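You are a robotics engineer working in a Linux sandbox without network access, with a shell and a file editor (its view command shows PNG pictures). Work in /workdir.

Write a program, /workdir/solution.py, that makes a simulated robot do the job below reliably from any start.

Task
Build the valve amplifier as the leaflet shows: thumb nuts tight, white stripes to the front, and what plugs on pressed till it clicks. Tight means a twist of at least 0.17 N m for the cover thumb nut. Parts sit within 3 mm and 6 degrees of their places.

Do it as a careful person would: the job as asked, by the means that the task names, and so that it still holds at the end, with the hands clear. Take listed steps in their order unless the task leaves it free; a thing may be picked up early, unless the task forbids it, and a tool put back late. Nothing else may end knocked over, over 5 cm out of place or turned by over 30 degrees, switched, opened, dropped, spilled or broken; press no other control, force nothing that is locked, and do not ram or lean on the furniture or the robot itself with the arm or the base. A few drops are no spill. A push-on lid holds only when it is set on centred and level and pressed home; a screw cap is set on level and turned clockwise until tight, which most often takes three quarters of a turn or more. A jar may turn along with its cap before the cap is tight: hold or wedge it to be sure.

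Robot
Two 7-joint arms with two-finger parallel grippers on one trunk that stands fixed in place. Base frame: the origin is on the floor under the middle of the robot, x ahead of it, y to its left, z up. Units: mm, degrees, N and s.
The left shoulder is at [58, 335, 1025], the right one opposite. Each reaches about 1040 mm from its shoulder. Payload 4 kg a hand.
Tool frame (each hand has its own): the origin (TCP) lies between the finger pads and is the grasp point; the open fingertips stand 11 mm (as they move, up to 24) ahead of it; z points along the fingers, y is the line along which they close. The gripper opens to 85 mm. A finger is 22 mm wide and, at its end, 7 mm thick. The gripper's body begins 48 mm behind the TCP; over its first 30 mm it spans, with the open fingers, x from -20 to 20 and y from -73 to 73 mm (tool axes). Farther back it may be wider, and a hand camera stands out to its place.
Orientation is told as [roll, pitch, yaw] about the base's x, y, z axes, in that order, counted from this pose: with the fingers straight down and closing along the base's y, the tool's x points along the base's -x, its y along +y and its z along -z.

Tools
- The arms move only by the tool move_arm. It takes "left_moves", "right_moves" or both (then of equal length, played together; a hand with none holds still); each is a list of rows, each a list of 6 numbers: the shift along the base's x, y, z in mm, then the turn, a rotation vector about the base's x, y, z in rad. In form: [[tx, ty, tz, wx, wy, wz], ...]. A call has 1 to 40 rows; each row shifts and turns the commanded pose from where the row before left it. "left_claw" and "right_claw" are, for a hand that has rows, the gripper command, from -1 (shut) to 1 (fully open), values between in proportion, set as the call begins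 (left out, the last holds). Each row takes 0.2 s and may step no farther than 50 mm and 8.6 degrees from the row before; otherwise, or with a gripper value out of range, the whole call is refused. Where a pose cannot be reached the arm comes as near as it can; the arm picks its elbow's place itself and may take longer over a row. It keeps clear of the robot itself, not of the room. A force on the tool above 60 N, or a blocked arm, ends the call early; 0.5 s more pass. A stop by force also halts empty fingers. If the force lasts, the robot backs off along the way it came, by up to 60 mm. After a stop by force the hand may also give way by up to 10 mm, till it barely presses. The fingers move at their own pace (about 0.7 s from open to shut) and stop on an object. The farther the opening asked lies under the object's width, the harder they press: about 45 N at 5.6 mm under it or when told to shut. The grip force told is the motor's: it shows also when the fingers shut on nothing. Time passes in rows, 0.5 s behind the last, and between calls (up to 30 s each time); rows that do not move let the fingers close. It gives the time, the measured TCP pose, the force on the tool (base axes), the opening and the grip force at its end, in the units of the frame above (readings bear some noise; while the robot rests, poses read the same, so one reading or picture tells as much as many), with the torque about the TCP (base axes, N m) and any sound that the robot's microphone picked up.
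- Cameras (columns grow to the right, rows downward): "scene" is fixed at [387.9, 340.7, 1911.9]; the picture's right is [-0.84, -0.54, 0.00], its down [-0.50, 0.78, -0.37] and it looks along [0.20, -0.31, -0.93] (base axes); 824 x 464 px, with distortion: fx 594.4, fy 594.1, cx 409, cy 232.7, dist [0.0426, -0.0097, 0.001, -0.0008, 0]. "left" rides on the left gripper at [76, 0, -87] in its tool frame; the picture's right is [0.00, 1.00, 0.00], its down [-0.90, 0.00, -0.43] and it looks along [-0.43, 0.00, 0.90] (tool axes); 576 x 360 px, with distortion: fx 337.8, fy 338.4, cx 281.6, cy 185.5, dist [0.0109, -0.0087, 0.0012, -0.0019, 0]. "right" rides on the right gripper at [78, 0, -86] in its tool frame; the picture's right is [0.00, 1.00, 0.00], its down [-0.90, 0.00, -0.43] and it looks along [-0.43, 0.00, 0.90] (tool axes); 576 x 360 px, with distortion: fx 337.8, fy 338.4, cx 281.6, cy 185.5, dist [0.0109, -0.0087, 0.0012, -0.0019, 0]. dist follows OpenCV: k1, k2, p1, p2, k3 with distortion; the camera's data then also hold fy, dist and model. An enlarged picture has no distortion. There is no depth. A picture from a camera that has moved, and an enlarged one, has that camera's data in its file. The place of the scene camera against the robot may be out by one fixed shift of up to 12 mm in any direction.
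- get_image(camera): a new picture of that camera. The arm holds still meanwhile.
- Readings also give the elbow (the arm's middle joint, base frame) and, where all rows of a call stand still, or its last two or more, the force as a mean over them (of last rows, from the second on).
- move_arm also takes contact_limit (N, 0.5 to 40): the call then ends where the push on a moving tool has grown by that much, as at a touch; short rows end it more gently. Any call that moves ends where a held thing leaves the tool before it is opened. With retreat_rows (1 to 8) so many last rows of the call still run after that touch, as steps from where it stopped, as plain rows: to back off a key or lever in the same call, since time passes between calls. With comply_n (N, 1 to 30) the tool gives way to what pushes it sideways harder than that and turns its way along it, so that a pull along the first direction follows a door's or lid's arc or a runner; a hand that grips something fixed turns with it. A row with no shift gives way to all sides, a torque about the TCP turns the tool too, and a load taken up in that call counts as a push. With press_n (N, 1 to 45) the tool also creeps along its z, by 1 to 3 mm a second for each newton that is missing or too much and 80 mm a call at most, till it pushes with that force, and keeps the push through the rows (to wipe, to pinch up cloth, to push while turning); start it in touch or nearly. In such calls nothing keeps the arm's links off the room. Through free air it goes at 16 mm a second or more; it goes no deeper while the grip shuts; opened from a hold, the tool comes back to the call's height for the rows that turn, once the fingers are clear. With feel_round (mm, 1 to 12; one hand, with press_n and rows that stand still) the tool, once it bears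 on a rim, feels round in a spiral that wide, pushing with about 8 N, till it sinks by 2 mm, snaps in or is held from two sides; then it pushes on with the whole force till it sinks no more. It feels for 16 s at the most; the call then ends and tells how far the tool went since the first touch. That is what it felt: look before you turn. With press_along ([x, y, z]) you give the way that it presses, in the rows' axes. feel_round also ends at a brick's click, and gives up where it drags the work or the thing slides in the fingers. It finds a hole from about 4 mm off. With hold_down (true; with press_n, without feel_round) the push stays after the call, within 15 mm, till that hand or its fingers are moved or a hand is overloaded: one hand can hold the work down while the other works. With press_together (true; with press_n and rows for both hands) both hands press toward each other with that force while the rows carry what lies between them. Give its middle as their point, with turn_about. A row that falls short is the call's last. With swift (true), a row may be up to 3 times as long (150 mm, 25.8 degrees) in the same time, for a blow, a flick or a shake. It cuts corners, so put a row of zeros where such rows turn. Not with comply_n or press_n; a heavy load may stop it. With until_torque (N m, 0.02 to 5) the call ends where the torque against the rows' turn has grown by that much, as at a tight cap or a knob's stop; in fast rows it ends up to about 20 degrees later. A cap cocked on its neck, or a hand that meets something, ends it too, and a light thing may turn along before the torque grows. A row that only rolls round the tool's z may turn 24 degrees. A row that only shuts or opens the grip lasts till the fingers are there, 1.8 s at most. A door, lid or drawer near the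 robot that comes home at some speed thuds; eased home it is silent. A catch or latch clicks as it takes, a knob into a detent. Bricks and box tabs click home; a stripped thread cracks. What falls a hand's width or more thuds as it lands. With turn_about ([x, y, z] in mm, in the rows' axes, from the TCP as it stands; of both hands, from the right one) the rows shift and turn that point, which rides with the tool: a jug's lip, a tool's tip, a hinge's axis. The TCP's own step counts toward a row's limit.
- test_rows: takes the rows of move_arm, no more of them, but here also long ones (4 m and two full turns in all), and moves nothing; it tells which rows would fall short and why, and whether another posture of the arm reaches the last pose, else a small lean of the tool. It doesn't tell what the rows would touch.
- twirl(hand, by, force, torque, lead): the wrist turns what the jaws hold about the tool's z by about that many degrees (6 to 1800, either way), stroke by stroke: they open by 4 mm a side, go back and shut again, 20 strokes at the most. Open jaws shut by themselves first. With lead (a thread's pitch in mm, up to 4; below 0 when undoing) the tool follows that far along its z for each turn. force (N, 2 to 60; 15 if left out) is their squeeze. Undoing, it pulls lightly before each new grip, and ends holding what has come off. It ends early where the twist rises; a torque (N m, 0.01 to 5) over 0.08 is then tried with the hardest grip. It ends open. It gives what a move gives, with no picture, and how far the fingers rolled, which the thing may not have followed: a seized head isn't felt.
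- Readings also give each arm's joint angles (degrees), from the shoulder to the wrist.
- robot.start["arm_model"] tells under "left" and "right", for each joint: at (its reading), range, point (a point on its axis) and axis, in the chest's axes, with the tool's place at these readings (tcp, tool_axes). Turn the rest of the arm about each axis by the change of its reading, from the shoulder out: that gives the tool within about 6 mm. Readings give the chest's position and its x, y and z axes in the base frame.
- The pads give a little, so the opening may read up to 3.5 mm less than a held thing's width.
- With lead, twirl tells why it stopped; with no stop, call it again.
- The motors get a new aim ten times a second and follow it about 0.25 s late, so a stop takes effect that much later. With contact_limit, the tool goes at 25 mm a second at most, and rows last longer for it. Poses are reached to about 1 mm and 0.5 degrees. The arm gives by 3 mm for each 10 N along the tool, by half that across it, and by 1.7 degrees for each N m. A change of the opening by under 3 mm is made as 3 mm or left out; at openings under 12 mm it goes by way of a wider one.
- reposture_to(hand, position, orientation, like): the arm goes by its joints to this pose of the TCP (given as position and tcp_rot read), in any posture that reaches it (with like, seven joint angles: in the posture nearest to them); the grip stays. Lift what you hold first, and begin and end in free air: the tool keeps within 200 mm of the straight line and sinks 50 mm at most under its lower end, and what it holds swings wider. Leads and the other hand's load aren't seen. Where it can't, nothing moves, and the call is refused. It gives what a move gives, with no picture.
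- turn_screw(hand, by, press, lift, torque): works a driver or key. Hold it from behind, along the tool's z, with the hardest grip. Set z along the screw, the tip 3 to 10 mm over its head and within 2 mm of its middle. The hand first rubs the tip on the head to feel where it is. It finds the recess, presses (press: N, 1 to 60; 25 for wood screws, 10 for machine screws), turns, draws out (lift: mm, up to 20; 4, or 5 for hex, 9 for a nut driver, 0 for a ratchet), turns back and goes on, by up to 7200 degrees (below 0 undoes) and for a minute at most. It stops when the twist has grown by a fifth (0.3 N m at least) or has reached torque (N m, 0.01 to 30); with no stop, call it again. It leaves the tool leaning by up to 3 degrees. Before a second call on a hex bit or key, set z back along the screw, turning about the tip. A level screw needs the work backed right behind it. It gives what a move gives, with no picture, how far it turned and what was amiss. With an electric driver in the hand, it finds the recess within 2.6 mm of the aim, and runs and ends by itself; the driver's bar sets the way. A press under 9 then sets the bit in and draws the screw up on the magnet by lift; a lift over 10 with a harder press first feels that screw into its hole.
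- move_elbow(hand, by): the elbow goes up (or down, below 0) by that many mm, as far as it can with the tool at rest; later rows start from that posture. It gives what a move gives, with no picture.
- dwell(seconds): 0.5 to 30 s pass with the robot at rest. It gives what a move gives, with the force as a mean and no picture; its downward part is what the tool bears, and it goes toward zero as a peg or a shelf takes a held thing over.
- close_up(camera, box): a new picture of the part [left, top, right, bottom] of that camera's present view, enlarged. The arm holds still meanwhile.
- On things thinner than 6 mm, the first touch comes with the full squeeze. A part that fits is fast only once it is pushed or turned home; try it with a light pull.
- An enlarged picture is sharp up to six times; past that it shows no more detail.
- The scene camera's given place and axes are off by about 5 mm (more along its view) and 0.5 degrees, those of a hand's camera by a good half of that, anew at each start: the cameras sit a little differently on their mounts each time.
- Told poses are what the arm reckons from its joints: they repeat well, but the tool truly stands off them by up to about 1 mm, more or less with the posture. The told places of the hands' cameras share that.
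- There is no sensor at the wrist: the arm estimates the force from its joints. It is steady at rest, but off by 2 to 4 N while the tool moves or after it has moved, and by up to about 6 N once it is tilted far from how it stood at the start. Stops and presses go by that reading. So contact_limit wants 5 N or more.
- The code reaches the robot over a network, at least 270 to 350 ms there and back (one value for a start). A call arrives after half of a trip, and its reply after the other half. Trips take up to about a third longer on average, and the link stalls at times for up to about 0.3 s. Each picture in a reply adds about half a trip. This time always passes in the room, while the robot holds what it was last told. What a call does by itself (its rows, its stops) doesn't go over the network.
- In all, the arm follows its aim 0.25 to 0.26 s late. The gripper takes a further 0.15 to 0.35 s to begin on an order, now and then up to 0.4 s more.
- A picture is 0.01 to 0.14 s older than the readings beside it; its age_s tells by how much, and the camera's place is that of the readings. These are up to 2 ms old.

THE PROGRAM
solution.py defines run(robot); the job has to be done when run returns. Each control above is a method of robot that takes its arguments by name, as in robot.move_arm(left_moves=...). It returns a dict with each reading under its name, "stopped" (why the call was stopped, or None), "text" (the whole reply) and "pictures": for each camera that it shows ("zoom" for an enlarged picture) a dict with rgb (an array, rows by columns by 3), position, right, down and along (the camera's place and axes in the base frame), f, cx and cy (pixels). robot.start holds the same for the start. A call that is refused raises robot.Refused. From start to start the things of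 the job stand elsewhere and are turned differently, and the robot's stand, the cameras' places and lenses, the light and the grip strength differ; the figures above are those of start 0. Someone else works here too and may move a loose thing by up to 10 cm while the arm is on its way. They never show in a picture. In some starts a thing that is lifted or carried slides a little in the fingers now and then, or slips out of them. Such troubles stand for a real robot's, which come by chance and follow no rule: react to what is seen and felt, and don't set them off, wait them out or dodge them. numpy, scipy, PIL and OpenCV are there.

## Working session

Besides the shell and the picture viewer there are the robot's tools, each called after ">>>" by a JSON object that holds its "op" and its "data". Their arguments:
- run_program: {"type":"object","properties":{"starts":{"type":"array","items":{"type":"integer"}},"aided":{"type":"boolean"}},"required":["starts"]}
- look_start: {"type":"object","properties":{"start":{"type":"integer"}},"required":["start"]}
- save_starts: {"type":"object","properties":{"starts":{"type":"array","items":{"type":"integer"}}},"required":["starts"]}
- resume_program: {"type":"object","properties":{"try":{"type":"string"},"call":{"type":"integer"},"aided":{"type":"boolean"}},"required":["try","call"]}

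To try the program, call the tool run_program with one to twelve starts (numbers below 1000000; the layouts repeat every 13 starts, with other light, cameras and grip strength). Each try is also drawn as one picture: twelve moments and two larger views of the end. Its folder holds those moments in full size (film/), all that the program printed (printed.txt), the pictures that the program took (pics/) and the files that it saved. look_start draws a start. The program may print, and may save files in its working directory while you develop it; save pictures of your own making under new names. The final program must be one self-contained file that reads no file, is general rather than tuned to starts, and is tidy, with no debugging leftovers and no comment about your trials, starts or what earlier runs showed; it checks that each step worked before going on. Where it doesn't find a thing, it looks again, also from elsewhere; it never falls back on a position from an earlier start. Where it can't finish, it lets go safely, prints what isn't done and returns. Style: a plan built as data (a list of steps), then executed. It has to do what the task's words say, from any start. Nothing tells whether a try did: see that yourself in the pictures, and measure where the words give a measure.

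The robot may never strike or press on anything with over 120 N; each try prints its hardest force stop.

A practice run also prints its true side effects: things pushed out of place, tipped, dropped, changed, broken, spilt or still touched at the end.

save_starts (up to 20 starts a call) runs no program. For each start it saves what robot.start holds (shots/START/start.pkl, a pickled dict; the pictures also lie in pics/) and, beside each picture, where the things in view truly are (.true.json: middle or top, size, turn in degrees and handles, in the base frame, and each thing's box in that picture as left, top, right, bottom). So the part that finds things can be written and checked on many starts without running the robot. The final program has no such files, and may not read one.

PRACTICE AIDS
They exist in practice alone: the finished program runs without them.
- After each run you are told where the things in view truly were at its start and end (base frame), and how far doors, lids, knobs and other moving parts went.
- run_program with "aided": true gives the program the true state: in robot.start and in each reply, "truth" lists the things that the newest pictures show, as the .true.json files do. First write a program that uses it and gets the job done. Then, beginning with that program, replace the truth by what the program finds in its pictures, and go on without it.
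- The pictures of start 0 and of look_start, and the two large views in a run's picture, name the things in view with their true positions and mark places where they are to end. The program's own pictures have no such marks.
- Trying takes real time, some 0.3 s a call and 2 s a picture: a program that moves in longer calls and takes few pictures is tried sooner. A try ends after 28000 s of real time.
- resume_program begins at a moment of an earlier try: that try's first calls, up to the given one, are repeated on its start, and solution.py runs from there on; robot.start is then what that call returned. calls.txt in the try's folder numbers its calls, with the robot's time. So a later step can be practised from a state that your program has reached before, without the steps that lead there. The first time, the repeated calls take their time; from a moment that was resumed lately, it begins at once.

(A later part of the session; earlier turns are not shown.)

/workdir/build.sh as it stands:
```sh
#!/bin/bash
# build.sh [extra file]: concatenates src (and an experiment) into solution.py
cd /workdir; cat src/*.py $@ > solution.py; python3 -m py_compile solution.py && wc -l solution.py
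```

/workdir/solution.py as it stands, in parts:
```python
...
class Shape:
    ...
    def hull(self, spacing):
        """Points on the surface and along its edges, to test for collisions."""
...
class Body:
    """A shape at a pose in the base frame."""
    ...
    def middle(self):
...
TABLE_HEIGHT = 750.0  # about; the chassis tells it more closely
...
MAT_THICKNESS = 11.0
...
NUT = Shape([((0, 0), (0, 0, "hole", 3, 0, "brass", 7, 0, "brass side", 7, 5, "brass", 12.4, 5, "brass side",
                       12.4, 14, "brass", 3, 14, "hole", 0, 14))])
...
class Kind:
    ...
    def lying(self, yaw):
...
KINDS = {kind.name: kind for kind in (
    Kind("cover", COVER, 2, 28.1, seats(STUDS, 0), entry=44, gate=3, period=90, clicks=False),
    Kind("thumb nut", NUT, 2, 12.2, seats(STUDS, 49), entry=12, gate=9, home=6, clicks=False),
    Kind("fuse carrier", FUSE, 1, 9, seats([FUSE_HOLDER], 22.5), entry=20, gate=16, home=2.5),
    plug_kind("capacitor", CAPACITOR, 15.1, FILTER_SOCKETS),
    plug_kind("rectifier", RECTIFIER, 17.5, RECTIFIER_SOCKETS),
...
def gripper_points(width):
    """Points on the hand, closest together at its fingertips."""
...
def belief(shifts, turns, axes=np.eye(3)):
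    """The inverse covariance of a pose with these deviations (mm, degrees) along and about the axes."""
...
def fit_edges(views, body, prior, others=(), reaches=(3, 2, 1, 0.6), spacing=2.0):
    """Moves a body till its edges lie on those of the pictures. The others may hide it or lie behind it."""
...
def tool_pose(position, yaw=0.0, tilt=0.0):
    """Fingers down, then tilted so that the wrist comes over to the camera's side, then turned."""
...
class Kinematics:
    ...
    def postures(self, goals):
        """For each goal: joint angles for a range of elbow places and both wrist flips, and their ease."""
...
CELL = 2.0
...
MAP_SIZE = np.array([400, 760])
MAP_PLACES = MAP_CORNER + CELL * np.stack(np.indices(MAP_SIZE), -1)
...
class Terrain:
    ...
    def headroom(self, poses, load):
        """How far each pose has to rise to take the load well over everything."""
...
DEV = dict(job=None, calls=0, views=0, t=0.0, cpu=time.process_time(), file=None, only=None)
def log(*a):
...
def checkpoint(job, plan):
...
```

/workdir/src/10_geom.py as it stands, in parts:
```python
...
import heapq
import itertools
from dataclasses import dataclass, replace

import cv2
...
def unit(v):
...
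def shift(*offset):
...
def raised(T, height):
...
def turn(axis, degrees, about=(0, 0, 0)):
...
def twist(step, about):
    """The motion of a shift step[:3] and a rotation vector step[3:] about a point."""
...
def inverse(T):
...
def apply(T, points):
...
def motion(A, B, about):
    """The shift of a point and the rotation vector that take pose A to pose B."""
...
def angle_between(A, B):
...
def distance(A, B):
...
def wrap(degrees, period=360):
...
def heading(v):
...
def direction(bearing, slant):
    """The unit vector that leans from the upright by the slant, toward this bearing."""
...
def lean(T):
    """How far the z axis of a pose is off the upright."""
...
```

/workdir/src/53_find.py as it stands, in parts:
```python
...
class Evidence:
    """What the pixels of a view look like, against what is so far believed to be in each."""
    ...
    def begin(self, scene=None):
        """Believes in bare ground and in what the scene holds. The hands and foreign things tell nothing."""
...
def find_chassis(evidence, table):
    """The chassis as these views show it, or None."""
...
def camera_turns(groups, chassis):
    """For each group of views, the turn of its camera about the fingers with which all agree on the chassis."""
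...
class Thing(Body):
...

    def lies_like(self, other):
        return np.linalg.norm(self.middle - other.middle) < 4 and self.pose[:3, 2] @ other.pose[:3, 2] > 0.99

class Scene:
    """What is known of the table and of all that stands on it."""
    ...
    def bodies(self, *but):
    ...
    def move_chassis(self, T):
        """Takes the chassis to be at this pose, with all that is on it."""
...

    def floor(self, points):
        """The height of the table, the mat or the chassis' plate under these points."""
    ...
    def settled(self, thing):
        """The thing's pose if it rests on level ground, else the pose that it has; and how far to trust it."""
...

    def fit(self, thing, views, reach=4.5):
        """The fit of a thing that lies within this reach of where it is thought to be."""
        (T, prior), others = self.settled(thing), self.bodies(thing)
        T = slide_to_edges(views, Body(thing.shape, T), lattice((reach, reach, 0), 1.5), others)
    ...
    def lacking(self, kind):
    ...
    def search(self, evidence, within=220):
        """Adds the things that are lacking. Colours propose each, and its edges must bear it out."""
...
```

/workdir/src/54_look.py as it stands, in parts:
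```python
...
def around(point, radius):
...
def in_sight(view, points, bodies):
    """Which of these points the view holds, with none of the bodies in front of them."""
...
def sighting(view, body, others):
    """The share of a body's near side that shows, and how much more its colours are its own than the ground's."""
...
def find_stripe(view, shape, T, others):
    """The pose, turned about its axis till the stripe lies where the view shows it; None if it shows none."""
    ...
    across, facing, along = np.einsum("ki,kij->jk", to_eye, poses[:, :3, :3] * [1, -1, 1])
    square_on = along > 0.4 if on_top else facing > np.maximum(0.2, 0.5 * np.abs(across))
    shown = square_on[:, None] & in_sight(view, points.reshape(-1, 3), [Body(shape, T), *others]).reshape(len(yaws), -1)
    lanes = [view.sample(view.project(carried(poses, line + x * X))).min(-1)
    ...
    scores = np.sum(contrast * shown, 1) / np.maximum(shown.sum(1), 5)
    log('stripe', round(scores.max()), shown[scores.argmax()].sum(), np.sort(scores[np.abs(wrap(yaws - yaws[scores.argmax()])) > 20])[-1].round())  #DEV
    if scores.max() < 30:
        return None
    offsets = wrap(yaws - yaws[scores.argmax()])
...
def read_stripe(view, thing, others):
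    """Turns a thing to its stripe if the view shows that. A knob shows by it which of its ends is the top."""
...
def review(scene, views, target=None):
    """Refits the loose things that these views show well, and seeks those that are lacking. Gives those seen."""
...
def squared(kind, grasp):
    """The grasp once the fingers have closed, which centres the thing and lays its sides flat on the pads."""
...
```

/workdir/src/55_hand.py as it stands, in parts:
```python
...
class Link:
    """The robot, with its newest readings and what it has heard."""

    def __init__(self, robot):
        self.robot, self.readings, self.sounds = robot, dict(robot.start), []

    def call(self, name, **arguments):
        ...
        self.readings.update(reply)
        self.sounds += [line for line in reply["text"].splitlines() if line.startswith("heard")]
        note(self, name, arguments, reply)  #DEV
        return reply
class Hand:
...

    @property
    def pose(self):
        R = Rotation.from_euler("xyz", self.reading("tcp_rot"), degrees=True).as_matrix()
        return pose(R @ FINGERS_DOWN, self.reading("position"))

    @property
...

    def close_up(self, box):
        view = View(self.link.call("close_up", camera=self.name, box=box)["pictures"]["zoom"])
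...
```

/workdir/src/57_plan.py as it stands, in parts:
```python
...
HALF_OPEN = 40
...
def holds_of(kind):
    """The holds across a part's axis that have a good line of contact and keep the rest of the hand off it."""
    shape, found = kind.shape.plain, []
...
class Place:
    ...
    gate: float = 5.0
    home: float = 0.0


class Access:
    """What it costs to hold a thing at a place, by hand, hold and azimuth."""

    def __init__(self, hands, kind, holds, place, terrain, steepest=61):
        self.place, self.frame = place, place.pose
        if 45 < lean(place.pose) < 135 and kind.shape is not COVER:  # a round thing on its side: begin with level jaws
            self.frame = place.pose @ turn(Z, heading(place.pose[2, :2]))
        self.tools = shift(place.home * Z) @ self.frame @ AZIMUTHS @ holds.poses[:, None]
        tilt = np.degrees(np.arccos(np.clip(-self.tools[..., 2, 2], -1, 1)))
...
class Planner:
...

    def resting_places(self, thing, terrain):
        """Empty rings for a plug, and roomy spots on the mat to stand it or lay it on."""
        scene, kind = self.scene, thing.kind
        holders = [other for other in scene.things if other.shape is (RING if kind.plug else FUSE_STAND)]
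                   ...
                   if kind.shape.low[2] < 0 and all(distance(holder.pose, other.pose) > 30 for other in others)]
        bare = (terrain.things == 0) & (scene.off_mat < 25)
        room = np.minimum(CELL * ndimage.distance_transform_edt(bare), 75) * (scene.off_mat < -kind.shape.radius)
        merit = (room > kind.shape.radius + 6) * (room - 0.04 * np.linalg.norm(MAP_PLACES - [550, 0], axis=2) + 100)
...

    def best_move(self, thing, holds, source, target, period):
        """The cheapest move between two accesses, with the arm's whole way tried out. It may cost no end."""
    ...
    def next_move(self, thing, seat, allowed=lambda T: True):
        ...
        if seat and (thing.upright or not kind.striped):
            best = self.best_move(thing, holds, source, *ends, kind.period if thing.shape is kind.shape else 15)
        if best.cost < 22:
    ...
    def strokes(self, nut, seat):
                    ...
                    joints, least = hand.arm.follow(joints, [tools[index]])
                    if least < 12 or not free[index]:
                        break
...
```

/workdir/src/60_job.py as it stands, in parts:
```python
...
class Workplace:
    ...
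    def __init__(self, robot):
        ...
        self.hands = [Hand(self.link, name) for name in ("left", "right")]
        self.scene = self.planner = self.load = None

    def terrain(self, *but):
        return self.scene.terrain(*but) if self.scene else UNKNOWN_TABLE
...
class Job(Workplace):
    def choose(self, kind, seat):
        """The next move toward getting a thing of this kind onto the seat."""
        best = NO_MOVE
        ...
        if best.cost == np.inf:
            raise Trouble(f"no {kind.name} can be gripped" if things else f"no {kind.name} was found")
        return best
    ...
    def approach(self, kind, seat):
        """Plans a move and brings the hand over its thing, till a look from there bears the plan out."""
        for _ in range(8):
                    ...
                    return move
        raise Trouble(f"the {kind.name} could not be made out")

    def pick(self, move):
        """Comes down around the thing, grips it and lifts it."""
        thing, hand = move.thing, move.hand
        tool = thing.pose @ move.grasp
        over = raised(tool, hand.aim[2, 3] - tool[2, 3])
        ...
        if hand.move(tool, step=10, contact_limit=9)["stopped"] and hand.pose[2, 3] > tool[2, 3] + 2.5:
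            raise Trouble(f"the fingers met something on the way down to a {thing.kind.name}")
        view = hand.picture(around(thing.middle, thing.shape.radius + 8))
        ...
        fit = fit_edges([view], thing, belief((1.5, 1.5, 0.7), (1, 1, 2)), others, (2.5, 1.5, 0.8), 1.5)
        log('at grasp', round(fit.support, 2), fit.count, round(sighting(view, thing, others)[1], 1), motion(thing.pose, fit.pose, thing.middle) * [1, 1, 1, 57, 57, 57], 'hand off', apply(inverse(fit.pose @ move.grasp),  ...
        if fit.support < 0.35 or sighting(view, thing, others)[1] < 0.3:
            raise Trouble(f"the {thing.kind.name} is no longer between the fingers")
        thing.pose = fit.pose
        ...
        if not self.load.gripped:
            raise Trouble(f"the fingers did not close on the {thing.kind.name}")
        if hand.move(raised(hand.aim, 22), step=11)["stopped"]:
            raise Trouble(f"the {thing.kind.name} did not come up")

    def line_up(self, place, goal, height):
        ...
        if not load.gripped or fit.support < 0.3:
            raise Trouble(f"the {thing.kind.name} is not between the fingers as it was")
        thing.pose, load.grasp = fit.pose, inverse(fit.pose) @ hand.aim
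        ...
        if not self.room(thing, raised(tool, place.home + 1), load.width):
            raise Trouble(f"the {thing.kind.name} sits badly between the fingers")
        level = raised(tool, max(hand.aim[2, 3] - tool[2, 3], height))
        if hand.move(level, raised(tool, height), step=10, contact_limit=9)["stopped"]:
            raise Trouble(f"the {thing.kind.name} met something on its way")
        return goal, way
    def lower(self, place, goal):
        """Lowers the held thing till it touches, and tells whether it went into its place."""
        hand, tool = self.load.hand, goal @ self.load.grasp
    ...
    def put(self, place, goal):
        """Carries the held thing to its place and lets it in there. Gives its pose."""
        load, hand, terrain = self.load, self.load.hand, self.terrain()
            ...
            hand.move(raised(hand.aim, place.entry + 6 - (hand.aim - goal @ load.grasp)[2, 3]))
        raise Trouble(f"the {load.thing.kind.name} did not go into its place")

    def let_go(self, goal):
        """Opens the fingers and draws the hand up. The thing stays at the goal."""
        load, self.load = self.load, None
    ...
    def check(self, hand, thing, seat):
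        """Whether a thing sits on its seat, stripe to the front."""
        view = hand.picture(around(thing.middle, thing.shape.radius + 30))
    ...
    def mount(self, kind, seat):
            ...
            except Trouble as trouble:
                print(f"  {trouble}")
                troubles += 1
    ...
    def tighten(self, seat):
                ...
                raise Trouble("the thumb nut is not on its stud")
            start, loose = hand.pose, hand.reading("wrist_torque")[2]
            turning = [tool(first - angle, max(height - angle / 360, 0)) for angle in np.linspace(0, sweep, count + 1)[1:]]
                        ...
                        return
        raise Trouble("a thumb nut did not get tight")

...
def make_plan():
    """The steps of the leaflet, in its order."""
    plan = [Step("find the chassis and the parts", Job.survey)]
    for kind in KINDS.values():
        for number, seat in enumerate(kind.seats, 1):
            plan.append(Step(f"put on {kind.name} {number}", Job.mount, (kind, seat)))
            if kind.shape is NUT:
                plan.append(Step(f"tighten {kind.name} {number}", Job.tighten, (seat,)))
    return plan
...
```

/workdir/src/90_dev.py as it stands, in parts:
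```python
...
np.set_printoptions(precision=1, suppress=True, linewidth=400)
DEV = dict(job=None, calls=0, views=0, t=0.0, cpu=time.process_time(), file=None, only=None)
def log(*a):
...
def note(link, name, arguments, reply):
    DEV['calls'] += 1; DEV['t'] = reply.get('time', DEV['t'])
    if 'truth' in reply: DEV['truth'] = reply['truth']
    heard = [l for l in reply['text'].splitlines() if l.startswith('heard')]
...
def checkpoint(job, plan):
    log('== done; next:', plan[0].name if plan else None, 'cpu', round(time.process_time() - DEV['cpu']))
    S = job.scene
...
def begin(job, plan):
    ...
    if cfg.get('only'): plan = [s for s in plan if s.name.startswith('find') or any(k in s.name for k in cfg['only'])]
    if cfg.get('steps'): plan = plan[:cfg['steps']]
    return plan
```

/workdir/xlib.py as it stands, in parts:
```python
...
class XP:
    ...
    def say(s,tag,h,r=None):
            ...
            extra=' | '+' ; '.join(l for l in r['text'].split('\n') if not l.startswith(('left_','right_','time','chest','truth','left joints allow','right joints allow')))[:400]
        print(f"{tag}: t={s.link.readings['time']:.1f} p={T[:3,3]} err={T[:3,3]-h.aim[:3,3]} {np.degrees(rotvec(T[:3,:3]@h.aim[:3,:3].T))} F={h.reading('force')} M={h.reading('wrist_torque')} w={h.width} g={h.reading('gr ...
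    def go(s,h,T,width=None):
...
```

```bash
cd /workdir; python3 - <<'EOF'
def sub(path, old, new):
    s=open(path).read()
    assert s.count(old)==1, (path, old, s.count(old))
    open(path,'w').write(s.replace(old,new))
sub('src/54_look.py','''    square_on = along > 0.4 if on_top else facing > np.maximum(0.2, 0.5 * np.abs(across))
    shown = square_on[:, None] & in_sight(''','''    square_on = along > 0.4 if on_top else facing > np.maximum(0.2, 0.7 * np.abs(across))
    shown = ((along if on_top else facing) > 0.1)[:, None] & in_sight(''')
sub('src/54_look.py','''    log('stripe', round(scores.max()), shown''','''    log('stripe', round(scores.max()), square_on[scores.argmax()], shown''')
sub('src/54_look.py','''    if scores.max() < 30:
''','''    if scores.max() < 30 or not square_on[scores.argmax()]:
''')
sub('src/57_plan.py','''    home: float = 0.0


class Access''','''    home: float = 0.0

    def __post_init__(self):
        self.holder_was = self.holder and self.holder.pose

    def now(self, T):
        """A pose that was planned here, taken along to where the holder has since been seen."""
        return self.holder.pose @ inverse(self.holder_was) @ T if self.holder else T


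class Access''')
sub('src/57_plan.py','''    def resting_places(self, thing, terrain):
        """Empty rings for a plug, and roomy spots on the mat to stand it or lay it on."""
''','''    def roomy_spots(self, radius, terrain):
        """The points of the mat that have the most room around them."""
        scene, spots = self.scene, []
        bare = (terrain.things == 0) & (scene.off_mat < 25)
        room = np.minimum(CELL * ndimage.distance_transform_edt(bare), 75) * (scene.off_mat < -radius)
        merit = (room > radius + 6) * (room - 0.04 * np.linalg.norm(MAP_PLACES - [550, 0], axis=2) + 100)
        while merit.max() > 0 and len(spots) < 6:
            spots.append(np.r_[MAP_PLACES.reshape(-1, 2)[merit.argmax()], scene.ground.max()])
            merit[np.linalg.norm(MAP_PLACES - spots[-1][:2], axis=2) < 110] = 0
        return spots

    def resting_places(self, thing, terrain):
        """The places where a thing can stand (a plug only in an empty ring), and those where it can lie."""
''')
s=open('src/57_plan.py').read()
a=s.index('        bare = (terrain.things == 0) & (scene.off_mat < 25)\n        room = np.minimum(CELL * ndimage.distance_transform_edt(bare), 75) * (scene.off_mat < -kind')
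b=s.index('    def best_move(')
s=s[:a]+'''        spots = self.roomy_spots(kind.shape.radius, terrain)
        upright += [Place(shift(spot)) for spot in spots if kind.shape.low[2] == 0]
        return upright, [Place(shift(spot) @ kind.lying(yaw)) for spot in spots[:3] for yaw in range(0, 360, 90)]

'''+s[b:]
s=s.replace('if least < 12 or not free[index]:','if least < 16 or not free[index]:')
open('src/57_plan.py','w').write(s)
EOF
cat > src/60_work.py <<'EOF'


# ---------------------------------------------------------------------------
# The workplace: getting about in it, and keeping track of what is in it
# ---------------------------------------------------------------------------

# From where a hand surveys its half of the table: the point that it looks at (x, and y to its own side),
# the camera's distance, and the tool's yaw and tilt.
SURVEY_STANCES = [(665, 230, 500, 0, 17), (688, 230, 580, 180, -21)]
FURTHER_STANCES = [(680, 20, 450, 180, -30), (690, 500, 480, 180, -21), (830, 260, 480, 180, -35), (540, 300, 450, 180, -5)]
UNKNOWN_TABLE = Terrain(np.full(MAP_SIZE, TABLE_HEIGHT + 150, np.float32))


@dataclass(eq=False)
class Load:
    """A thing in a hand."""
    hand: Hand
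    thing: Thing
    grasp: np.ndarray
    width: int
    troubles: int = 0

    @property
    def points(self):
        return np.vstack([gripper_points(self.width), apply(inverse(self.grasp), self.thing.kind.shape.hull(6))])

    @property
    def gripped(self):
        return self.width - 5.5 < self.hand.width < self.width + 3.5


class Workplace:
    """The two hands and what they know of the table."""

    def __init__(self, robot):
        self.link = Link(robot)
        self.hands = [Hand(self.link, name) for name in ("left", "right")]
        self.scene = self.planner = self.load = None

    def terrain(self, *but):
        return self.scene.terrain(*but) if self.scene else UNKNOWN_TABLE

    def go(self, hand, T, width=None):
        """Takes a hand through free air. An empty one opens to the width on its way."""
        hand.parked = False
        if self.load and self.load.hand is hand:
            hand.travel(T, self.terrain(), self.load.points)
        else:
            openings = sorted(int(np.clip(opening, 0, 85)) for opening in (hand.width, width or hand.width))
            hand.travel(T, self.terrain(), closing_points(*openings), width)

    def park(self, hand):
        if not hand.parked:
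            self.go(hand, tool_pose((400, 500 * hand.side, 1080), 180, -10))
            hand.parked = True

    def use(self, hand):
        for other in self.hands:
            if other is not hand:
                self.park(other)

    def views_from(self, hand, stance):
        x, y, span, yaw, tilt = stance
        target = np.array([x, y * hand.side, TABLE_HEIGHT + MAT_THICKNESS])
        self.go(hand, hand.facing(tool_pose((0, 0, 0), yaw, tilt), target, span), HALF_OPEN)
        return hand.panorama()

    def look_from(self, target, towards, span):
        """Takes the hand that gets there most easily to where it sees a point from one side. Gives that hand."""
        terrain, options = self.terrain(), []
        for hand in self.hands:
            poses = hand.vantages(target, span, towards)
            poses = poses[(terrain.headroom(poses, gripper_points(60)) == 0) & (poses[:, 2, 2] < -0.4)]
            for T, ease in zip(poses, hand.arm.postures(poses)[1].max((0, 2))) if len(poses) else ():
                options += [(angle_between(hand.aim, T) / 60 + 3 * hand.parked + 20 / ease, hand, T)] if ease > 10 else []
        if not options:
            return None
        _, hand, T = min(sorted(options, key=lambda option: option[0])[:5], key=lambda o: o[0] + o[1].strain(o[2]))
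        self.use(hand)
        self.go(hand, T, 60)
        return hand

    def seek_chassis(self, groups):
        """The chassis, as each hand's group of views shows it. They grow by further views till they do."""
        further = list(itertools.product(FURTHER_STANCES, zip(self.hands, groups)))
        while not (chassis := find_chassis([Evidence(view) for views in groups for view in views], TABLE_HEIGHT)):
            if not further:
                raise Trouble("the chassis was not found")
            stance, (hand, views) = further.pop(0)
            self.use(hand)
            views += self.views_from(hand, stance)
        return chassis

    def survey(self):
        """Calibrates the cameras, and finds the chassis, the mat and all that lies around."""
        groups = [[view for stance in SURVEY_STANCES for view in self.views_from(hand, stance)] for hand in self.hands]
        for hand, views in zip(self.hands, groups):
            hand.calibrate(views)
        chassis = self.seek_chassis(groups)
        for hand, views, error in zip(self.hands, groups, camera_turns(groups, chassis)):
            hand.mount = hand.mount @ twist(np.r_[0, 0, 0, error], inverse(hand.mount)[:3, 3])
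            for view in views:
                hand.locate(view)
        views = groups[0] + groups[1]
        chassis.pose = fit_edges(views, chassis, belief(6, (0.02, 0.02, 3)), reaches=(3, 2, 1.5), spacing=5).pose
        evidence = [Evidence(view) for view in views]
        self.scene = Scene(evidence, chassis)
        self.scene.search(evidence)
        self.planner = Planner(self.scene, self.hands)
        log('survey', chassis.pose[:3, 3], heading(chassis.pose[:3, 0]), [(k.name, self.scene.lacking(k)) for k in KINDS.values() if self.scene.lacking(k)])  #DEV
        return True

    def confirm_chassis(self, view, *extra):
        """Refits the chassis in a view. If it isn't there, finds it anew, which ends what the hand was doing."""
        if not follow_chassis(view, self.scene, extra):
            busy_first = sorted(self.hands, key=lambda hand: hand.parked)
            views = {hand: self.views_from(hand, SURVEY_STANCES[1]) for hand in busy_first}
            self.scene.move_chassis(self.seek_chassis([views[hand] for hand in self.hands]).pose)
            raise Trouble("the chassis was not where it had been")

    def loose(self, kind):
        return [thing for thing in self.scene.things if thing.kind is kind and not thing.mounted]

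    def hunt(self, kind, near=None):
        """Looks from one side after another till all things of a kind are known again."""
        views = []
        for towards in [direction(180, 8), direction(90, 28), direction(270, 28)] if near is not None else ():
            if hand := self.look_from(near, towards, 330):
                views.append(hand.picture(around(near, 130)))
                review(self.scene, views)
                if not self.scene.lacking(kind):
                    return
        hands = sorted(self.hands, key=lambda hand: hand.parked)
        for stance, hand in itertools.product(SURVEY_STANCES[::-1] + FURTHER_STANCES, hands):
            self.use(hand)
            views = views[-6:] + self.views_from(hand, stance)
            review(self.scene, views)
            if not self.scene.lacking(kind):
                return

    def study(self, thing):
        """Looks at a thing from one side after another till its stripe is found, or it proves to be elsewhere."""
        for bearing in (180, 110, 250, 0, 145, 215) if thing.kind.plug else (0, 120, 240):
            towards = direction(bearing, 35) if thing.kind.plug else direction(bearing + 180, 20)
            if not thing.upright:
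                towards = unit(1.2 * Z + thing.pose[:3, 2] * (-1 if bearing == 120 else 1))
            if hand := self.look_from(thing.middle, towards, 300):
                view = hand.picture(around(thing.middle, 60))
                if sighting(view, thing, self.scene.bodies(thing))[0] < 0.4:
                    continue
                if thing not in review(self.scene, [view], thing):
                    return self.miss(thing)
                if read_stripe(view, thing, self.scene.bodies(thing)):
                    return self.read_others(hand) if thing.kind.plug else None
        raise Trouble(f"the stripe of a {thing.kind.name} was not found")

    def read_others(self, hand):
        """Reads the stripes of the other standing plugs that the hand's camera sees from where it is."""
        for thing in self.scene.things:
            if thing.kind.plug and thing.upright and not thing.read and hand.sees(thing.pose[:3, 3], 400):
                view = hand.picture(around(thing.middle, 55))
                fit = self.scene.fit(thing, [view], 3)
                log('other', thing.kind.name, thing.middle, fit.pose[:3, 3] - thing.pose[:3, 3], round(fit.support, 2), fit.count)  #DEV
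                if fit.support > 0.6 and fit.count > 50:
                    thing.pose = fit.pose
                    read_stripe(view, thing, self.scene.bodies(thing))

    def miss(self, thing):
        """Gives up a thing that is not where it was, and looks for it around there."""
        if thing in self.scene.things:
            self.scene.things.remove(thing)
        if self.scene.lacking(thing.kind):
            self.hunt(thing.kind, thing.middle)
EOF
cat > src/62_job.py <<'EOF'


# ---------------------------------------------------------------------------
# The job
# ---------------------------------------------------------------------------

TIGHT = 0.27  # N m: the least twist that a thumb nut has to stand, with a reserve over what is asked


class Job(Workplace):
    def choose(self, kind, seat):
        """The next move toward getting a thing of this kind onto the seat."""
        best = NO_MOVE
        things = sorted(self.loose(kind), key=lambda thing: (distance(thing.pose, seat.pose) > 25, not thing.upright,
                                                            not thing.read, distance(thing.pose, seat.pose)))
        things = things[:1] if things and distance(things[0].pose, seat.pose) <= 25 else things
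        for thing in things:
            best = min(best, self.planner.next_move(thing, seat), key=lambda move: move.cost)
            if best.cost < 16:
                return best
        if best.cost == np.inf or best.margin < 3:
            for thing in things if best is NO_MOVE else [best.thing]:
                clearing = self.planner.clearing_move(thing)
                if clearing.cost < np.inf:
                    return clearing
        if best.cost == np.inf:
            raise Trouble(f"no {kind.name} can be gripped" if things else f"no {kind.name} was found")
        return best

    def room(self, thing, tool, width):
        return margins(tool[None], np.array([width]), self.terrain(thing))[0]

    def approach(self, kind, seat):
        """Plans a move and brings the hand over its thing, till a look from there bears the plan out."""
        for _ in range(6):
            if not self.loose(kind):
                self.hunt(kind)
            move = self.choose(kind, seat)
            thing, hand, before = move.thing, move.hand, move.thing.pose
            log('plan', thing.kind.name, thing.middle, round(lean(thing.pose)), hand.name, round(move.cost, 1), 'margin', move.margin, 'w', move.width, 'tilts', 180 - round(lean(thing.pose @ move.grasp)), 180 - round(lean(move.goal @ move.grasp)), 'to', move.goal[:3, 3], round(lean(move.goal)), move.place is seat)  #DEV
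            if not thing.read and (move.place is seat if thing.kind.plug else not thing.upright):
                self.study(thing)
                continue
            opening = opening_for(move.width, move.margin)
            tool = thing.pose @ move.grasp
            self.use(hand)
            self.go(hand, raised(tool, max(30, self.terrain().headroom([tool], gripper_points(opening))[0])), opening)
            view = hand.picture(around(thing.middle, thing.shape.radius + 35))
            if thing not in review(self.scene, [view], thing):
                self.miss(thing)
                continue
            if thing.kind.striped and thing.upright and not thing.kind.plug:
                if not read_stripe(view, thing, self.scene.bodies(thing)):
                    self.study(thing)
                    continue
            if angle_between(before, thing.pose) < 8 or not thing.kind.striped and thing.lies_like(Body(thing.shape, before)):
                if self.room(thing, thing.pose @ move.grasp, move.width) >= min(move.margin, 5):
                    return move
        raise Trouble(f"the {kind.name} could not be made out")

    def pick(self, move):
        """Comes down around the thing, grips it and lifts it."""
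        thing, hand, opening = move.thing, move.hand, move.hand.width
        tool = thing.pose @ move.grasp
        hand.move(raised(tool, hand.aim[2, 3] - tool[2, 3]))
        hand.move(tool, step=10, contact_limit=9)
        if hand.off(tool, 3.5):
            raise Trouble(f"the fingers met something on the way down to a {thing.kind.name}")
        view = hand.picture(around(thing.middle, thing.shape.radius + 8))
        others = self.scene.bodies(thing)
        fit = fit_edges([view], thing, belief((1.5, 1.5, 0.7), (1, 1, 2)), others, (2.5, 1.5, 0.8), 1.5)
        log('at grasp', round(fit.support, 2), fit.count, round(sighting(view, thing, others)[1], 1), motion(thing.pose, fit.pose, thing.middle) * [1, 1, 1, 57, 57, 57], 'hand off', apply(inverse(fit.pose @ move.grasp), hand.aim[:3, 3]))  #DEV
        if fit.support < 0.35 or sighting(view, thing, others)[1] < 0.3:
            raise Trouble(f"the {thing.kind.name} is no longer between the fingers")
        thing.pose = fit.pose
        if distance(hand.aim, thing.pose @ move.grasp) > 1.3:
            hand.move(pose(hand.aim[:3, :3], (thing.pose @ move.grasp)[:3, 3]), contact_limit=9)
        hand.grip(0)
        load = Load(hand, thing, squared(thing.kind, inverse(thing.pose) @ hand.aim), move.width)
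        if not load.gripped:
            hand.grip(opening)
            raise Trouble(f"the fingers did not close on the {thing.kind.name}")
        self.scene.things.remove(thing)
        self.load, clear = load, raised(hand.aim, 22)
        for _ in range(2):  # what has clicked into a socket takes a pull
            if hand.pose[2, 3] < clear[2, 3] - 10 and hand.move(raised(hand.aim, 22), step=11)["stopped"]:
                raise Trouble(f"the {thing.kind.name} did not come up")

    def line_up(self, place, goal):
        """Looks at the held thing and its place, and moves it to just over it. Gives how far it was off."""
        load, hand, thing = self.load, self.load.hand, self.load.thing
        thing.pose = hand.aim @ inverse(load.grasp)
        view = hand.picture(np.vstack([around(thing.middle, thing.shape.radius), around(goal[:3, 3], 62)]))
        thing.pose = hand.aim @ inverse(load.grasp)
        if not load.gripped:
            raise Trouble(f"the {thing.kind.name} has slipped")
        if place.holder is self.scene.chassis:
            self.confirm_chassis(view, thing)
        elif place.holder:
            fit = self.scene.fit(place.holder, [view], extra=[thing])
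            log('holder', round(fit.support, 2), fit.count, fit.pose[:3, 3] - place.holder.pose[:3, 3])  #DEV
            if fit.support > 0.45 and fit.count > 10:
                place.holder.pose = pose(place.holder.pose[:3, :3], fit.pose[:3, 3])
        fit = fit_held(view, thing, self.scene.bodies())
        if fit.support < 0.3:
            raise Trouble(f"the {thing.kind.name} is not between the fingers as it was")
        thing.pose = fit.pose
        if thing.kind.striped and thing.upright and not thing.kind.plug:
            read_stripe(view, thing, self.scene.bodies())
        load.grasp, goal = inverse(thing.pose) @ hand.aim, place.now(goal)
        tool, height = goal @ load.grasp, place.entry + 4
        off = max(np.linalg.norm(apply(goal, z * Z)[:2] - apply(thing.pose, z * Z)[:2]) for z in (thing.shape.low[2], 20))
        log('line up', thing.pose[:3, 3] - goal[:3, 3], round(angle_between(thing.pose, goal), 1), round(off, 2))  #DEV
        if not self.room(thing, raised(tool, place.home + 1), load.width):
            raise Trouble(f"the {thing.kind.name} sits badly between the fingers")
        level = raised(tool, max(hand.aim[2, 3] - tool[2, 3], height))
        if hand.move(level, raised(tool, height), step=10, contact_limit=9)["stopped"]:
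            raise Trouble(f"the {thing.kind.name} met something on its way")
        return off

    def height(self, goal):
        """How high the held thing is over its goal."""
        return self.load.hand.pose[2, 3] - (goal @ self.load.grasp)[2, 3]

    def lower(self, place, goal):
        """Lowers the held thing till it touches, and tells whether it went into its place."""
        self.load.hand.move(raised(goal @ self.load.grasp, place.home - 4), step=2 + place.entry // 20, contact_limit=7)
        log('lowered', round(self.height(goal), 1))  #DEV
        return self.height(goal) < place.gate or not place.holder

    def put(self, place, planned):
        """Carries the held thing to its place and lets it in there. Gives its pose."""
        load, hand = self.load, self.load.hand
        tool = place.now(planned) @ load.grasp
        self.go(hand, raised(tool, max(place.entry + 15, self.terrain().headroom([tool], load.points)[0])))
        for attempt in range(3):
            for look in range(3 if place.holder else 1):
                if self.line_up(place, planned) < 0.9 and look:
                    break
            goal = place.now(planned)
            if self.lower(place, goal):
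                return goal
            if attempt:
                hand.push(9, feel_round=4)
                log('felt', round(self.height(goal), 1), (hand.pose - goal @ load.grasp)[:2, 3])  #DEV
                if self.height(goal) < place.entry - 3:
                    goal = shift(*(hand.pose - goal @ load.grasp)[:2, 3], 0) @ goal
                    if self.lower(place, goal):
                        return goal
            if not hand.rise(place.entry + 8 - (hand.aim - goal @ load.grasp)[2, 3]):
                break
        raise Trouble(f"the {load.thing.kind.name} did not go into its place")

    def let_go(self, goal):
        """Opens the fingers and draws the hand up. The thing stays at the goal."""
        hand, thing, width = self.load.hand, self.load.thing, self.load.width
        hand.ease_off()
        opening = opening_for(width, max(self.room(thing, hand.pose, width), 2))
        hand.grip(opening)
        self.load, thing.pose = None, goal
        self.scene.things.append(thing)
        hand.rise(max(25, self.terrain().headroom([hand.aim], gripper_points(opening))[0]))

    def press(self):
        """Presses the held thing home, harder and harder till it clicks."""
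        hand = self.load.hand
        for force in (28, 37, 45):
            if not self.link.clicked:
                hand.push(force)
        if not self.link.clicked:
            hand.move(raised(hand.aim, -6), step=2)

    def check(self, hand, thing, seat):
        """Whether a thing sits on its seat, stripe to the front."""
        for bearing in (None, 0, 35, -35):
            if bearing is not None:
                front = direction(heading(-self.scene.chassis.pose[:3, 1]) + bearing, 32)
                if not (hand := self.look_from(apply(thing.pose, 20 * Z), front, 260)):
                    continue
            view, others = hand.picture(around(thing.middle, thing.shape.radius + 35)), self.scene.bodies(thing)
            self.confirm_chassis(view)
            fit = fit_edges([view], thing, belief(1.5, (1.5, 1.5, 3)), others, (2.5, 1.5, 0.8), 1.5)
            T = find_stripe(view, thing.kind.shape, fit.pose, others) if thing.kind.striped else fit.pose
            off = inverse(self.scene.chassis.pose @ seat) @ (fit.pose if T is None else T)
            twisted = abs(wrap(heading(off[:3, 0]), thing.kind.period)) * (thing.kind.period > 15)
            log('check', thing.kind.name, T is not None, round(fit.support, 2), fit.count, off[:3, 3], round(lean(off), 1), round(wrap(heading(off[:3, 0]), thing.kind.period), 1))  #DEV
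            sits = fit.support > 0.35 and np.linalg.norm(off[:2, 3]) < 3 and lean(off) < 5 and twisted < 5
            if T is not None and fit.support > 0.35:
                return sits
        return sits and thing.kind.plug  # a plug's key has let it in only the right way round

    def mount(self, kind, seat):
        """Makes the next move toward having a thing of this kind on the seat. Tells whether it now sits there."""
        place = Place(self.scene.chassis.pose @ seat, self.scene.chassis, kind.entry, kind.gate, kind.home)
        if not (thing := self.scene.seated(seat)):
            move = self.approach(kind, place)
            self.pick(move)
            self.link.clicked = False
            thing, goal = move.thing, self.put(move.place, move.goal)
            if move.place is place and kind.clicks:
                self.press()
            self.let_go(raised(goal, 0 if self.link.clicked else move.place.home))
            thing.mounted = move.place is place and self.link.clicked == kind.clicks
        thing.mounted = thing.mounted and self.check(self.hand_near(thing), thing, seat)
        if thing.kind.plug and not thing.mounted:
            thing.shape = thing.shape.plain
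        return thing.mounted

    def hand_near(self, thing):
        """A hand whose camera is at a thing."""
        hand = min(self.hands, key=lambda hand: distance(hand.pose, thing.pose))
        return hand if hand.sees(thing.middle, 350) else self.look_from(thing.middle, direction(180, 15), 260) or hand

    def tighten(self, kind, seat):
        """Turns the thumb nut on this seat clockwise, stroke by stroke. Tells whether it is tight."""
        if not (nut := self.scene.seated(seat)):
            self.mount(kind, seat)
            return False
        hand, hold, first, sweep = self.planner.strokes(nut, self.scene.chassis.pose @ seat)
        log('strokes', hand.name, 180 - round(lean(hold)), first, sweep)  #DEV

        def tool(yaw, height):
            return shift(apply(self.scene.chassis.pose @ seat, height * Z)) @ turn(Z, yaw) @ hold

        def arc(start, end, height):
            return [tool(yaw, height) for yaw in np.linspace(start, end, int(abs(end - start) / 22) + 2)[1:]]

        yaw = first - sweep / 2
        self.use(hand)
        self.go(hand, tool(yaw, 40), HALF_OPEN)
        nut.mounted = self.check(hand, nut, seat)
        if not nut.mounted:
            return False
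        self.go(hand, tool(yaw, 40), HALF_OPEN)
        hand.move(tool(yaw, 1.5), step=10, contact_limit=9)
        for _ in range(32):
            hand.follow(arc(yaw, first, 1.5), swift=True)
            if hand.off(tool(first, 1.5), 3.5):
                raise Trouble("the hand did not get round a thumb nut")
            hand.grip(0)
            if hand.width < 18:
                raise Trouble("a thumb nut is not on its stud")
            yaw = first - sweep + 5
            if hand.follow(arc(first, yaw, 0.5), swift=True, until_torque=0.55)["stopped"]:
                yaw = yaw - 5 + (heading(hand.pose[:3, 1]) - heading(tool(yaw, 0)[:3, 1]) + 20) % 360 - 20
                hand.follow([tool(yaw, 0.5)] * 3)
            held = hand.reading("wrist_torque")[2]  # the joints' friction is in this, and stays when the fingers open
            hand.grip(HALF_OPEN)
            left = max((nut.pose - self.scene.chassis.pose @ seat)[2, 3] - (first - yaw) / 360, 0)
            nut.pose = raised(self.scene.chassis.pose @ seat, left)
            log('stroke', round(first - yaw), round(left, 2), held, round(held - hand.reading("wrist_torque")[2], 2))  #DEV
            if held - hand.reading("wrist_torque")[2] > TIGHT and left < kind.home / 2:
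                hand.rise(40)
                return True
        raise Trouble("a thumb nut did not get tight")

    def recover(self):
        """After a trouble: frees the hands, sets down what one still holds, and looks for what got lost."""
        load = self.load
        self.link.call("dwell", seconds=1.5)
        for hand in self.hands:
            hand.aim = hand.pose
            hand.ease_off()
            if hand.reading("grasp_force") > 8 and not (load and load.hand is hand):
                hand.grip(max(hand.width + 14, HALF_OPEN))
        if not load:
            return
        hand, thing = load.hand, load.thing
        load.troubles += 1
        thing.shape = thing.shape.plain
        if load.gripped and load.troubles < 3 and (way := self.planner.way_down(hand, thing, load.grasp, load.width)):
            return self.let_go(self.put(*way))
        thing.pose = hand.pose @ inverse(load.grasp)
        if hand.width > 2.5:
            for spot in self.planner.roomy_spots(thing.shape.radius, self.terrain())[load.troubles // 4:][:load.troubles < 6]:
                over = shift(spot - thing.middle) @ hand.pose
                self.go(hand, raised(over, self.terrain().headroom([over], load.points)[0]))
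            hand.move(raised(hand.aim, -200), step=5, contact_limit=7)
            thing.pose = hand.pose @ inverse(load.grasp)
        hand.grip(min(max(hand.width, load.width) + 12, 85))
        self.load = None
        hand.rise(60)
        self.hunt(thing.kind, np.r_[thing.middle[:2], self.scene.floor(thing.middle[None]) + 10])

    def attempt(self, action, *arguments):
        """What the action gives, or None after a trouble."""
        try:
            if self.troubled:
                self.recover()
            self.troubled = False
            return action(self, *arguments)
        except (Trouble, ValueError) as trouble:
            log(traceback.format_exc() if isinstance(trouble, ValueError) else '')  #DEV
            print(f"  {trouble}")
            self.troubled = True

    def withdraw(self):
        """Takes both hands clear of the work."""
        for hand in sorted(self.hands, key=lambda hand: hand.parked):
            self.park(hand)
        return True


@dataclass
class Step:
    name: str
    action: object  # a method of the job that tells whether the step is done
    arguments: tuple = ()
    tries: int = 14


def make_plan():
    """The steps of the leaflet, in its order."""
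    plan = [Step("find the chassis and the parts", Job.survey, tries=3)]
    for kind in KINDS.values():
        for number, seat in enumerate(kind.seats, 1):
            plan.append(Step(f"put on {kind.name} {number}", Job.mount, (kind, seat)))
            if kind.shape is NUT:
                plan.append(Step(f"tighten {kind.name} {number}", Job.tighten, (kind, seat), tries=6))
    return plan


def run(robot):
    job, plan = Job(robot), make_plan()
    plan = begin(job, plan)  #DEV
    for number, step in enumerate(plan):
        if not any(job.attempt(step.action, *step.arguments) for _ in range(step.tries)):
            print("FAILED", step.name); continue  #DEV
            print("not done:", ", ".join(left.name for left in plan[number:]))
            break
        print("done:", step.name)
        checkpoint(job, plan[number + 1:])  #DEV
    if not any(job.attempt(Job.withdraw) for _ in range(8)):
        print("not done: take the hands clear")
EOF
git -C /workdir status >/dev/null 2>&1 || echo nogit; mkdir -p old; mv src/60_job.py old/60_job_v1.py
python3 - <<'EOF'
def sub(path, old, new):
    s=open(path).read()
    assert s.count(old)==1, (path, old, s.count(old))
    open(path,'w').write(s.replace(old,new))
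sub('src/60_work.py','self.scene = self.planner = self.load = None\n','self.scene = self.planner = self.load = None\n        self.troubled = False\n')
sub('src/55_hand.py','''    """The robot, with its newest readings and what it has heard."""''','''    """The robot, with its newest readings, and whether something was heard to click home and not come off since."""''')
sub('src/55_hand.py','self.robot, self.readings, self.sounds = robot, dict(robot.start), []','self.robot, self.readings, self.clicked = robot, dict(robot.start), False')
sub('src/55_hand.py','''        self.sounds += [line for line in reply["text"].splitlines() if line.startswith("heard")]
''','''        heard = " ".join(line for line in reply["text"].splitlines() if line.startswith("heard"))
        for sound in re.findall("snap|click|pop", heard):
            self.clicked = sound != "pop"
''')
sub('src/10_geom.py','import itertools\n','import itertools\nimport re\n')
sub('src/55_hand.py','''    def close_up(self, box):''','''    def sees(self, point, span):
        """Whether a point is in the camera's view, above the fingers and within this distance."""
        x, y, z = apply(inverse(self.pose @ self.mount), point)
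        return 0 < z < span and abs(x) < 0.7 * z and -0.45 * z < y < 0.35 * z

    def close_up(self, box):''')
sub('src/53_find.py','''    def lies_like(self''','''    @property
    def read(self):
        return self.shape is self.kind.shape

    def lies_like(self''')
sub('src/53_find.py','''    def fit(self, thing, views, reach=4.5):''','''    def fit(self, thing, views, reach=4.5, extra=()):''')
sub('src/53_find.py','''(T, prior), others = self.settled(thing), self.bodies(thing)''','''(T, prior), others = self.settled(thing), [*self.bodies(thing), *extra]''')
sub('src/53_find.py','''    def floor(self, points):''','''    def seated(self, seat):
        """The thing that is mounted on a seat of the chassis, or None."""
        return next((thing for thing in self.things if thing.mounted and distance(thing.pose, self.chassis.pose @ seat) < 15), None)

    def floor(self, points):''')
sub('src/57_plan.py','kind.period if thing.shape is kind.shape else 15','kind.period if thing.read else 15')
EOF
./build.sh; python3 -m pyflakes solution.py 2>/dev/null | head
```

```text
nogit
2398 solution.py
```

```bash
cd /workdir; python3 - <<'EOF'
def sub(path, old, new):
    s=open(path).read()
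    assert s.count(old)==1, (path, old, s.count(old))
    open(path,'w').write(s.replace(old,new))
J='src/62_job.py'
sub(J,'''        self.scene.things.remove(thing)
        self.load, clear = load, raised(hand.aim, 22)
        for _ in range(2):  # what has clicked into a socket takes a pull
            if hand.pose[2, 3] < clear[2, 3] - 10 and hand.move(raised(hand.aim, 22), step=11)["stopped"]:
                raise Trouble(f"the {thing.kind.name} did not come up")
''','''        start = hand.aim
        for height in (22, 44):  # what has clicked into a socket takes a pull
            if hand.move(raised(start, height), step=11)["stopped"]:
                break
            if hand.pose[2, 3] > start[2, 3] + 12:
                self.scene.things.remove(thing)
                self.load = load
                return
        else:
            hand.move(start, step=11, contact_limit=30)
        raise Trouble(f"the {thing.kind.name} did not come up")
''')
sub(J,'''        load = Load(hand, thing, squared(thing.kind, inverse(thing.pose) @ hand.aim), move.width)
        if not load.gripped:
            hand.grip(opening)
''','''        load = Load(hand, thing, squared(thing.kind, inverse(thing.pose) @ hand.aim), move.width)
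        if not load.gripped:
''')
sub(J,'thing, hand, opening = move.thing, move.hand, move.hand.width\n','thing, hand = move.thing, move.hand\n')
sub(J,'''thing, hand, before = move.thing, move.hand, move.thing.pose
''','''thing, hand, before = move.thing, move.hand, move.thing.pose
            informed = thing.read or move.place is not seat
''')
sub(J,'''            if angle_between(before, thing.pose) < 8 or not thing.kind.striped and thing.lies_like(Body(thing.shape, before)):
''','''            if informed and angle_between(before, thing.pose) < 8:
''')
sub(J,'''        nut.mounted = self.check(hand, nut, seat)
        if not nut.mounted:
            return False
        self.go(hand, tool(yaw, 40), HALF_OPEN)
''','''        self.confirm_chassis(hand.picture(around(nut.middle, 70)))
        hand.move(tool(yaw, 40))
''')
sub(J,'''            if hand.width < 18:
                raise''','''            if hand.width < 18:
                nut.mounted = False
                raise''')
sub(J,'''            for spot in self.planner.roomy_spots(thing.shape.radius, self.terrain())[load.troubles // 4:][:load.troubles < 6]:
                over = shift(spot - thing.middle) @ hand.pose
''','''            if load.troubles < 6 and (spots := self.planner.roomy_spots(thing.shape.radius, self.terrain())):
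                over = shift(spots[load.troubles // 4 % len(spots)] - thing.middle) @ hand.pose
''')
sub('src/90_dev.py','''    if 'truth' in reply''','''    if time.time() - DEV['t0'] > DEV['limit']: log('OUT OF TIME'); raise SystemExit
    if 'truth' in reply''')
sub('src/90_dev.py','file=None, only=None)','file=None, only=None, t0=time.time(), limit=7000)')
sub('src/90_dev.py',"""    if cfg.get('steps')""","""    DEV['limit'] = cfg.get('limit', 7000)
    for s in plan: s.tries = min(s.tries, cfg.get('tries', 99))
    if cfg.get('steps')""")
sub('src/90_dev.py',"""'cpu', round(time.process_time() - DEV['cpu']))""","""'cpu', round(time.process_time() - DEV['cpu']), 'real', round(time.time() - DEV['t0']))""")
EOF
./build.sh; echo "{130:dict(only=['capacitor 1','knob 1'],tries=4,limit=900),131:dict(only=['cover 2','nut 2'],tries=3,limit=900),132:dict(only=['rectifier','driver valve 1','power valve 1'],tries=3,limit=900),133:dict(only=['fuse','knob 2'],tries=4,limit=900)}" > cfg.txt
(for i in $(seq 1 200); do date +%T; free -m | sed -n 2p; ps -eo rss,pcpu,cmd | grep robot_link | grep -v grep | awk '{printf "%d/%s ", $1/1000,$2}'; echo; sleep 30; done > /tmp/mem.log 2>&1 &)
```

```text
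2406 solution.py
```

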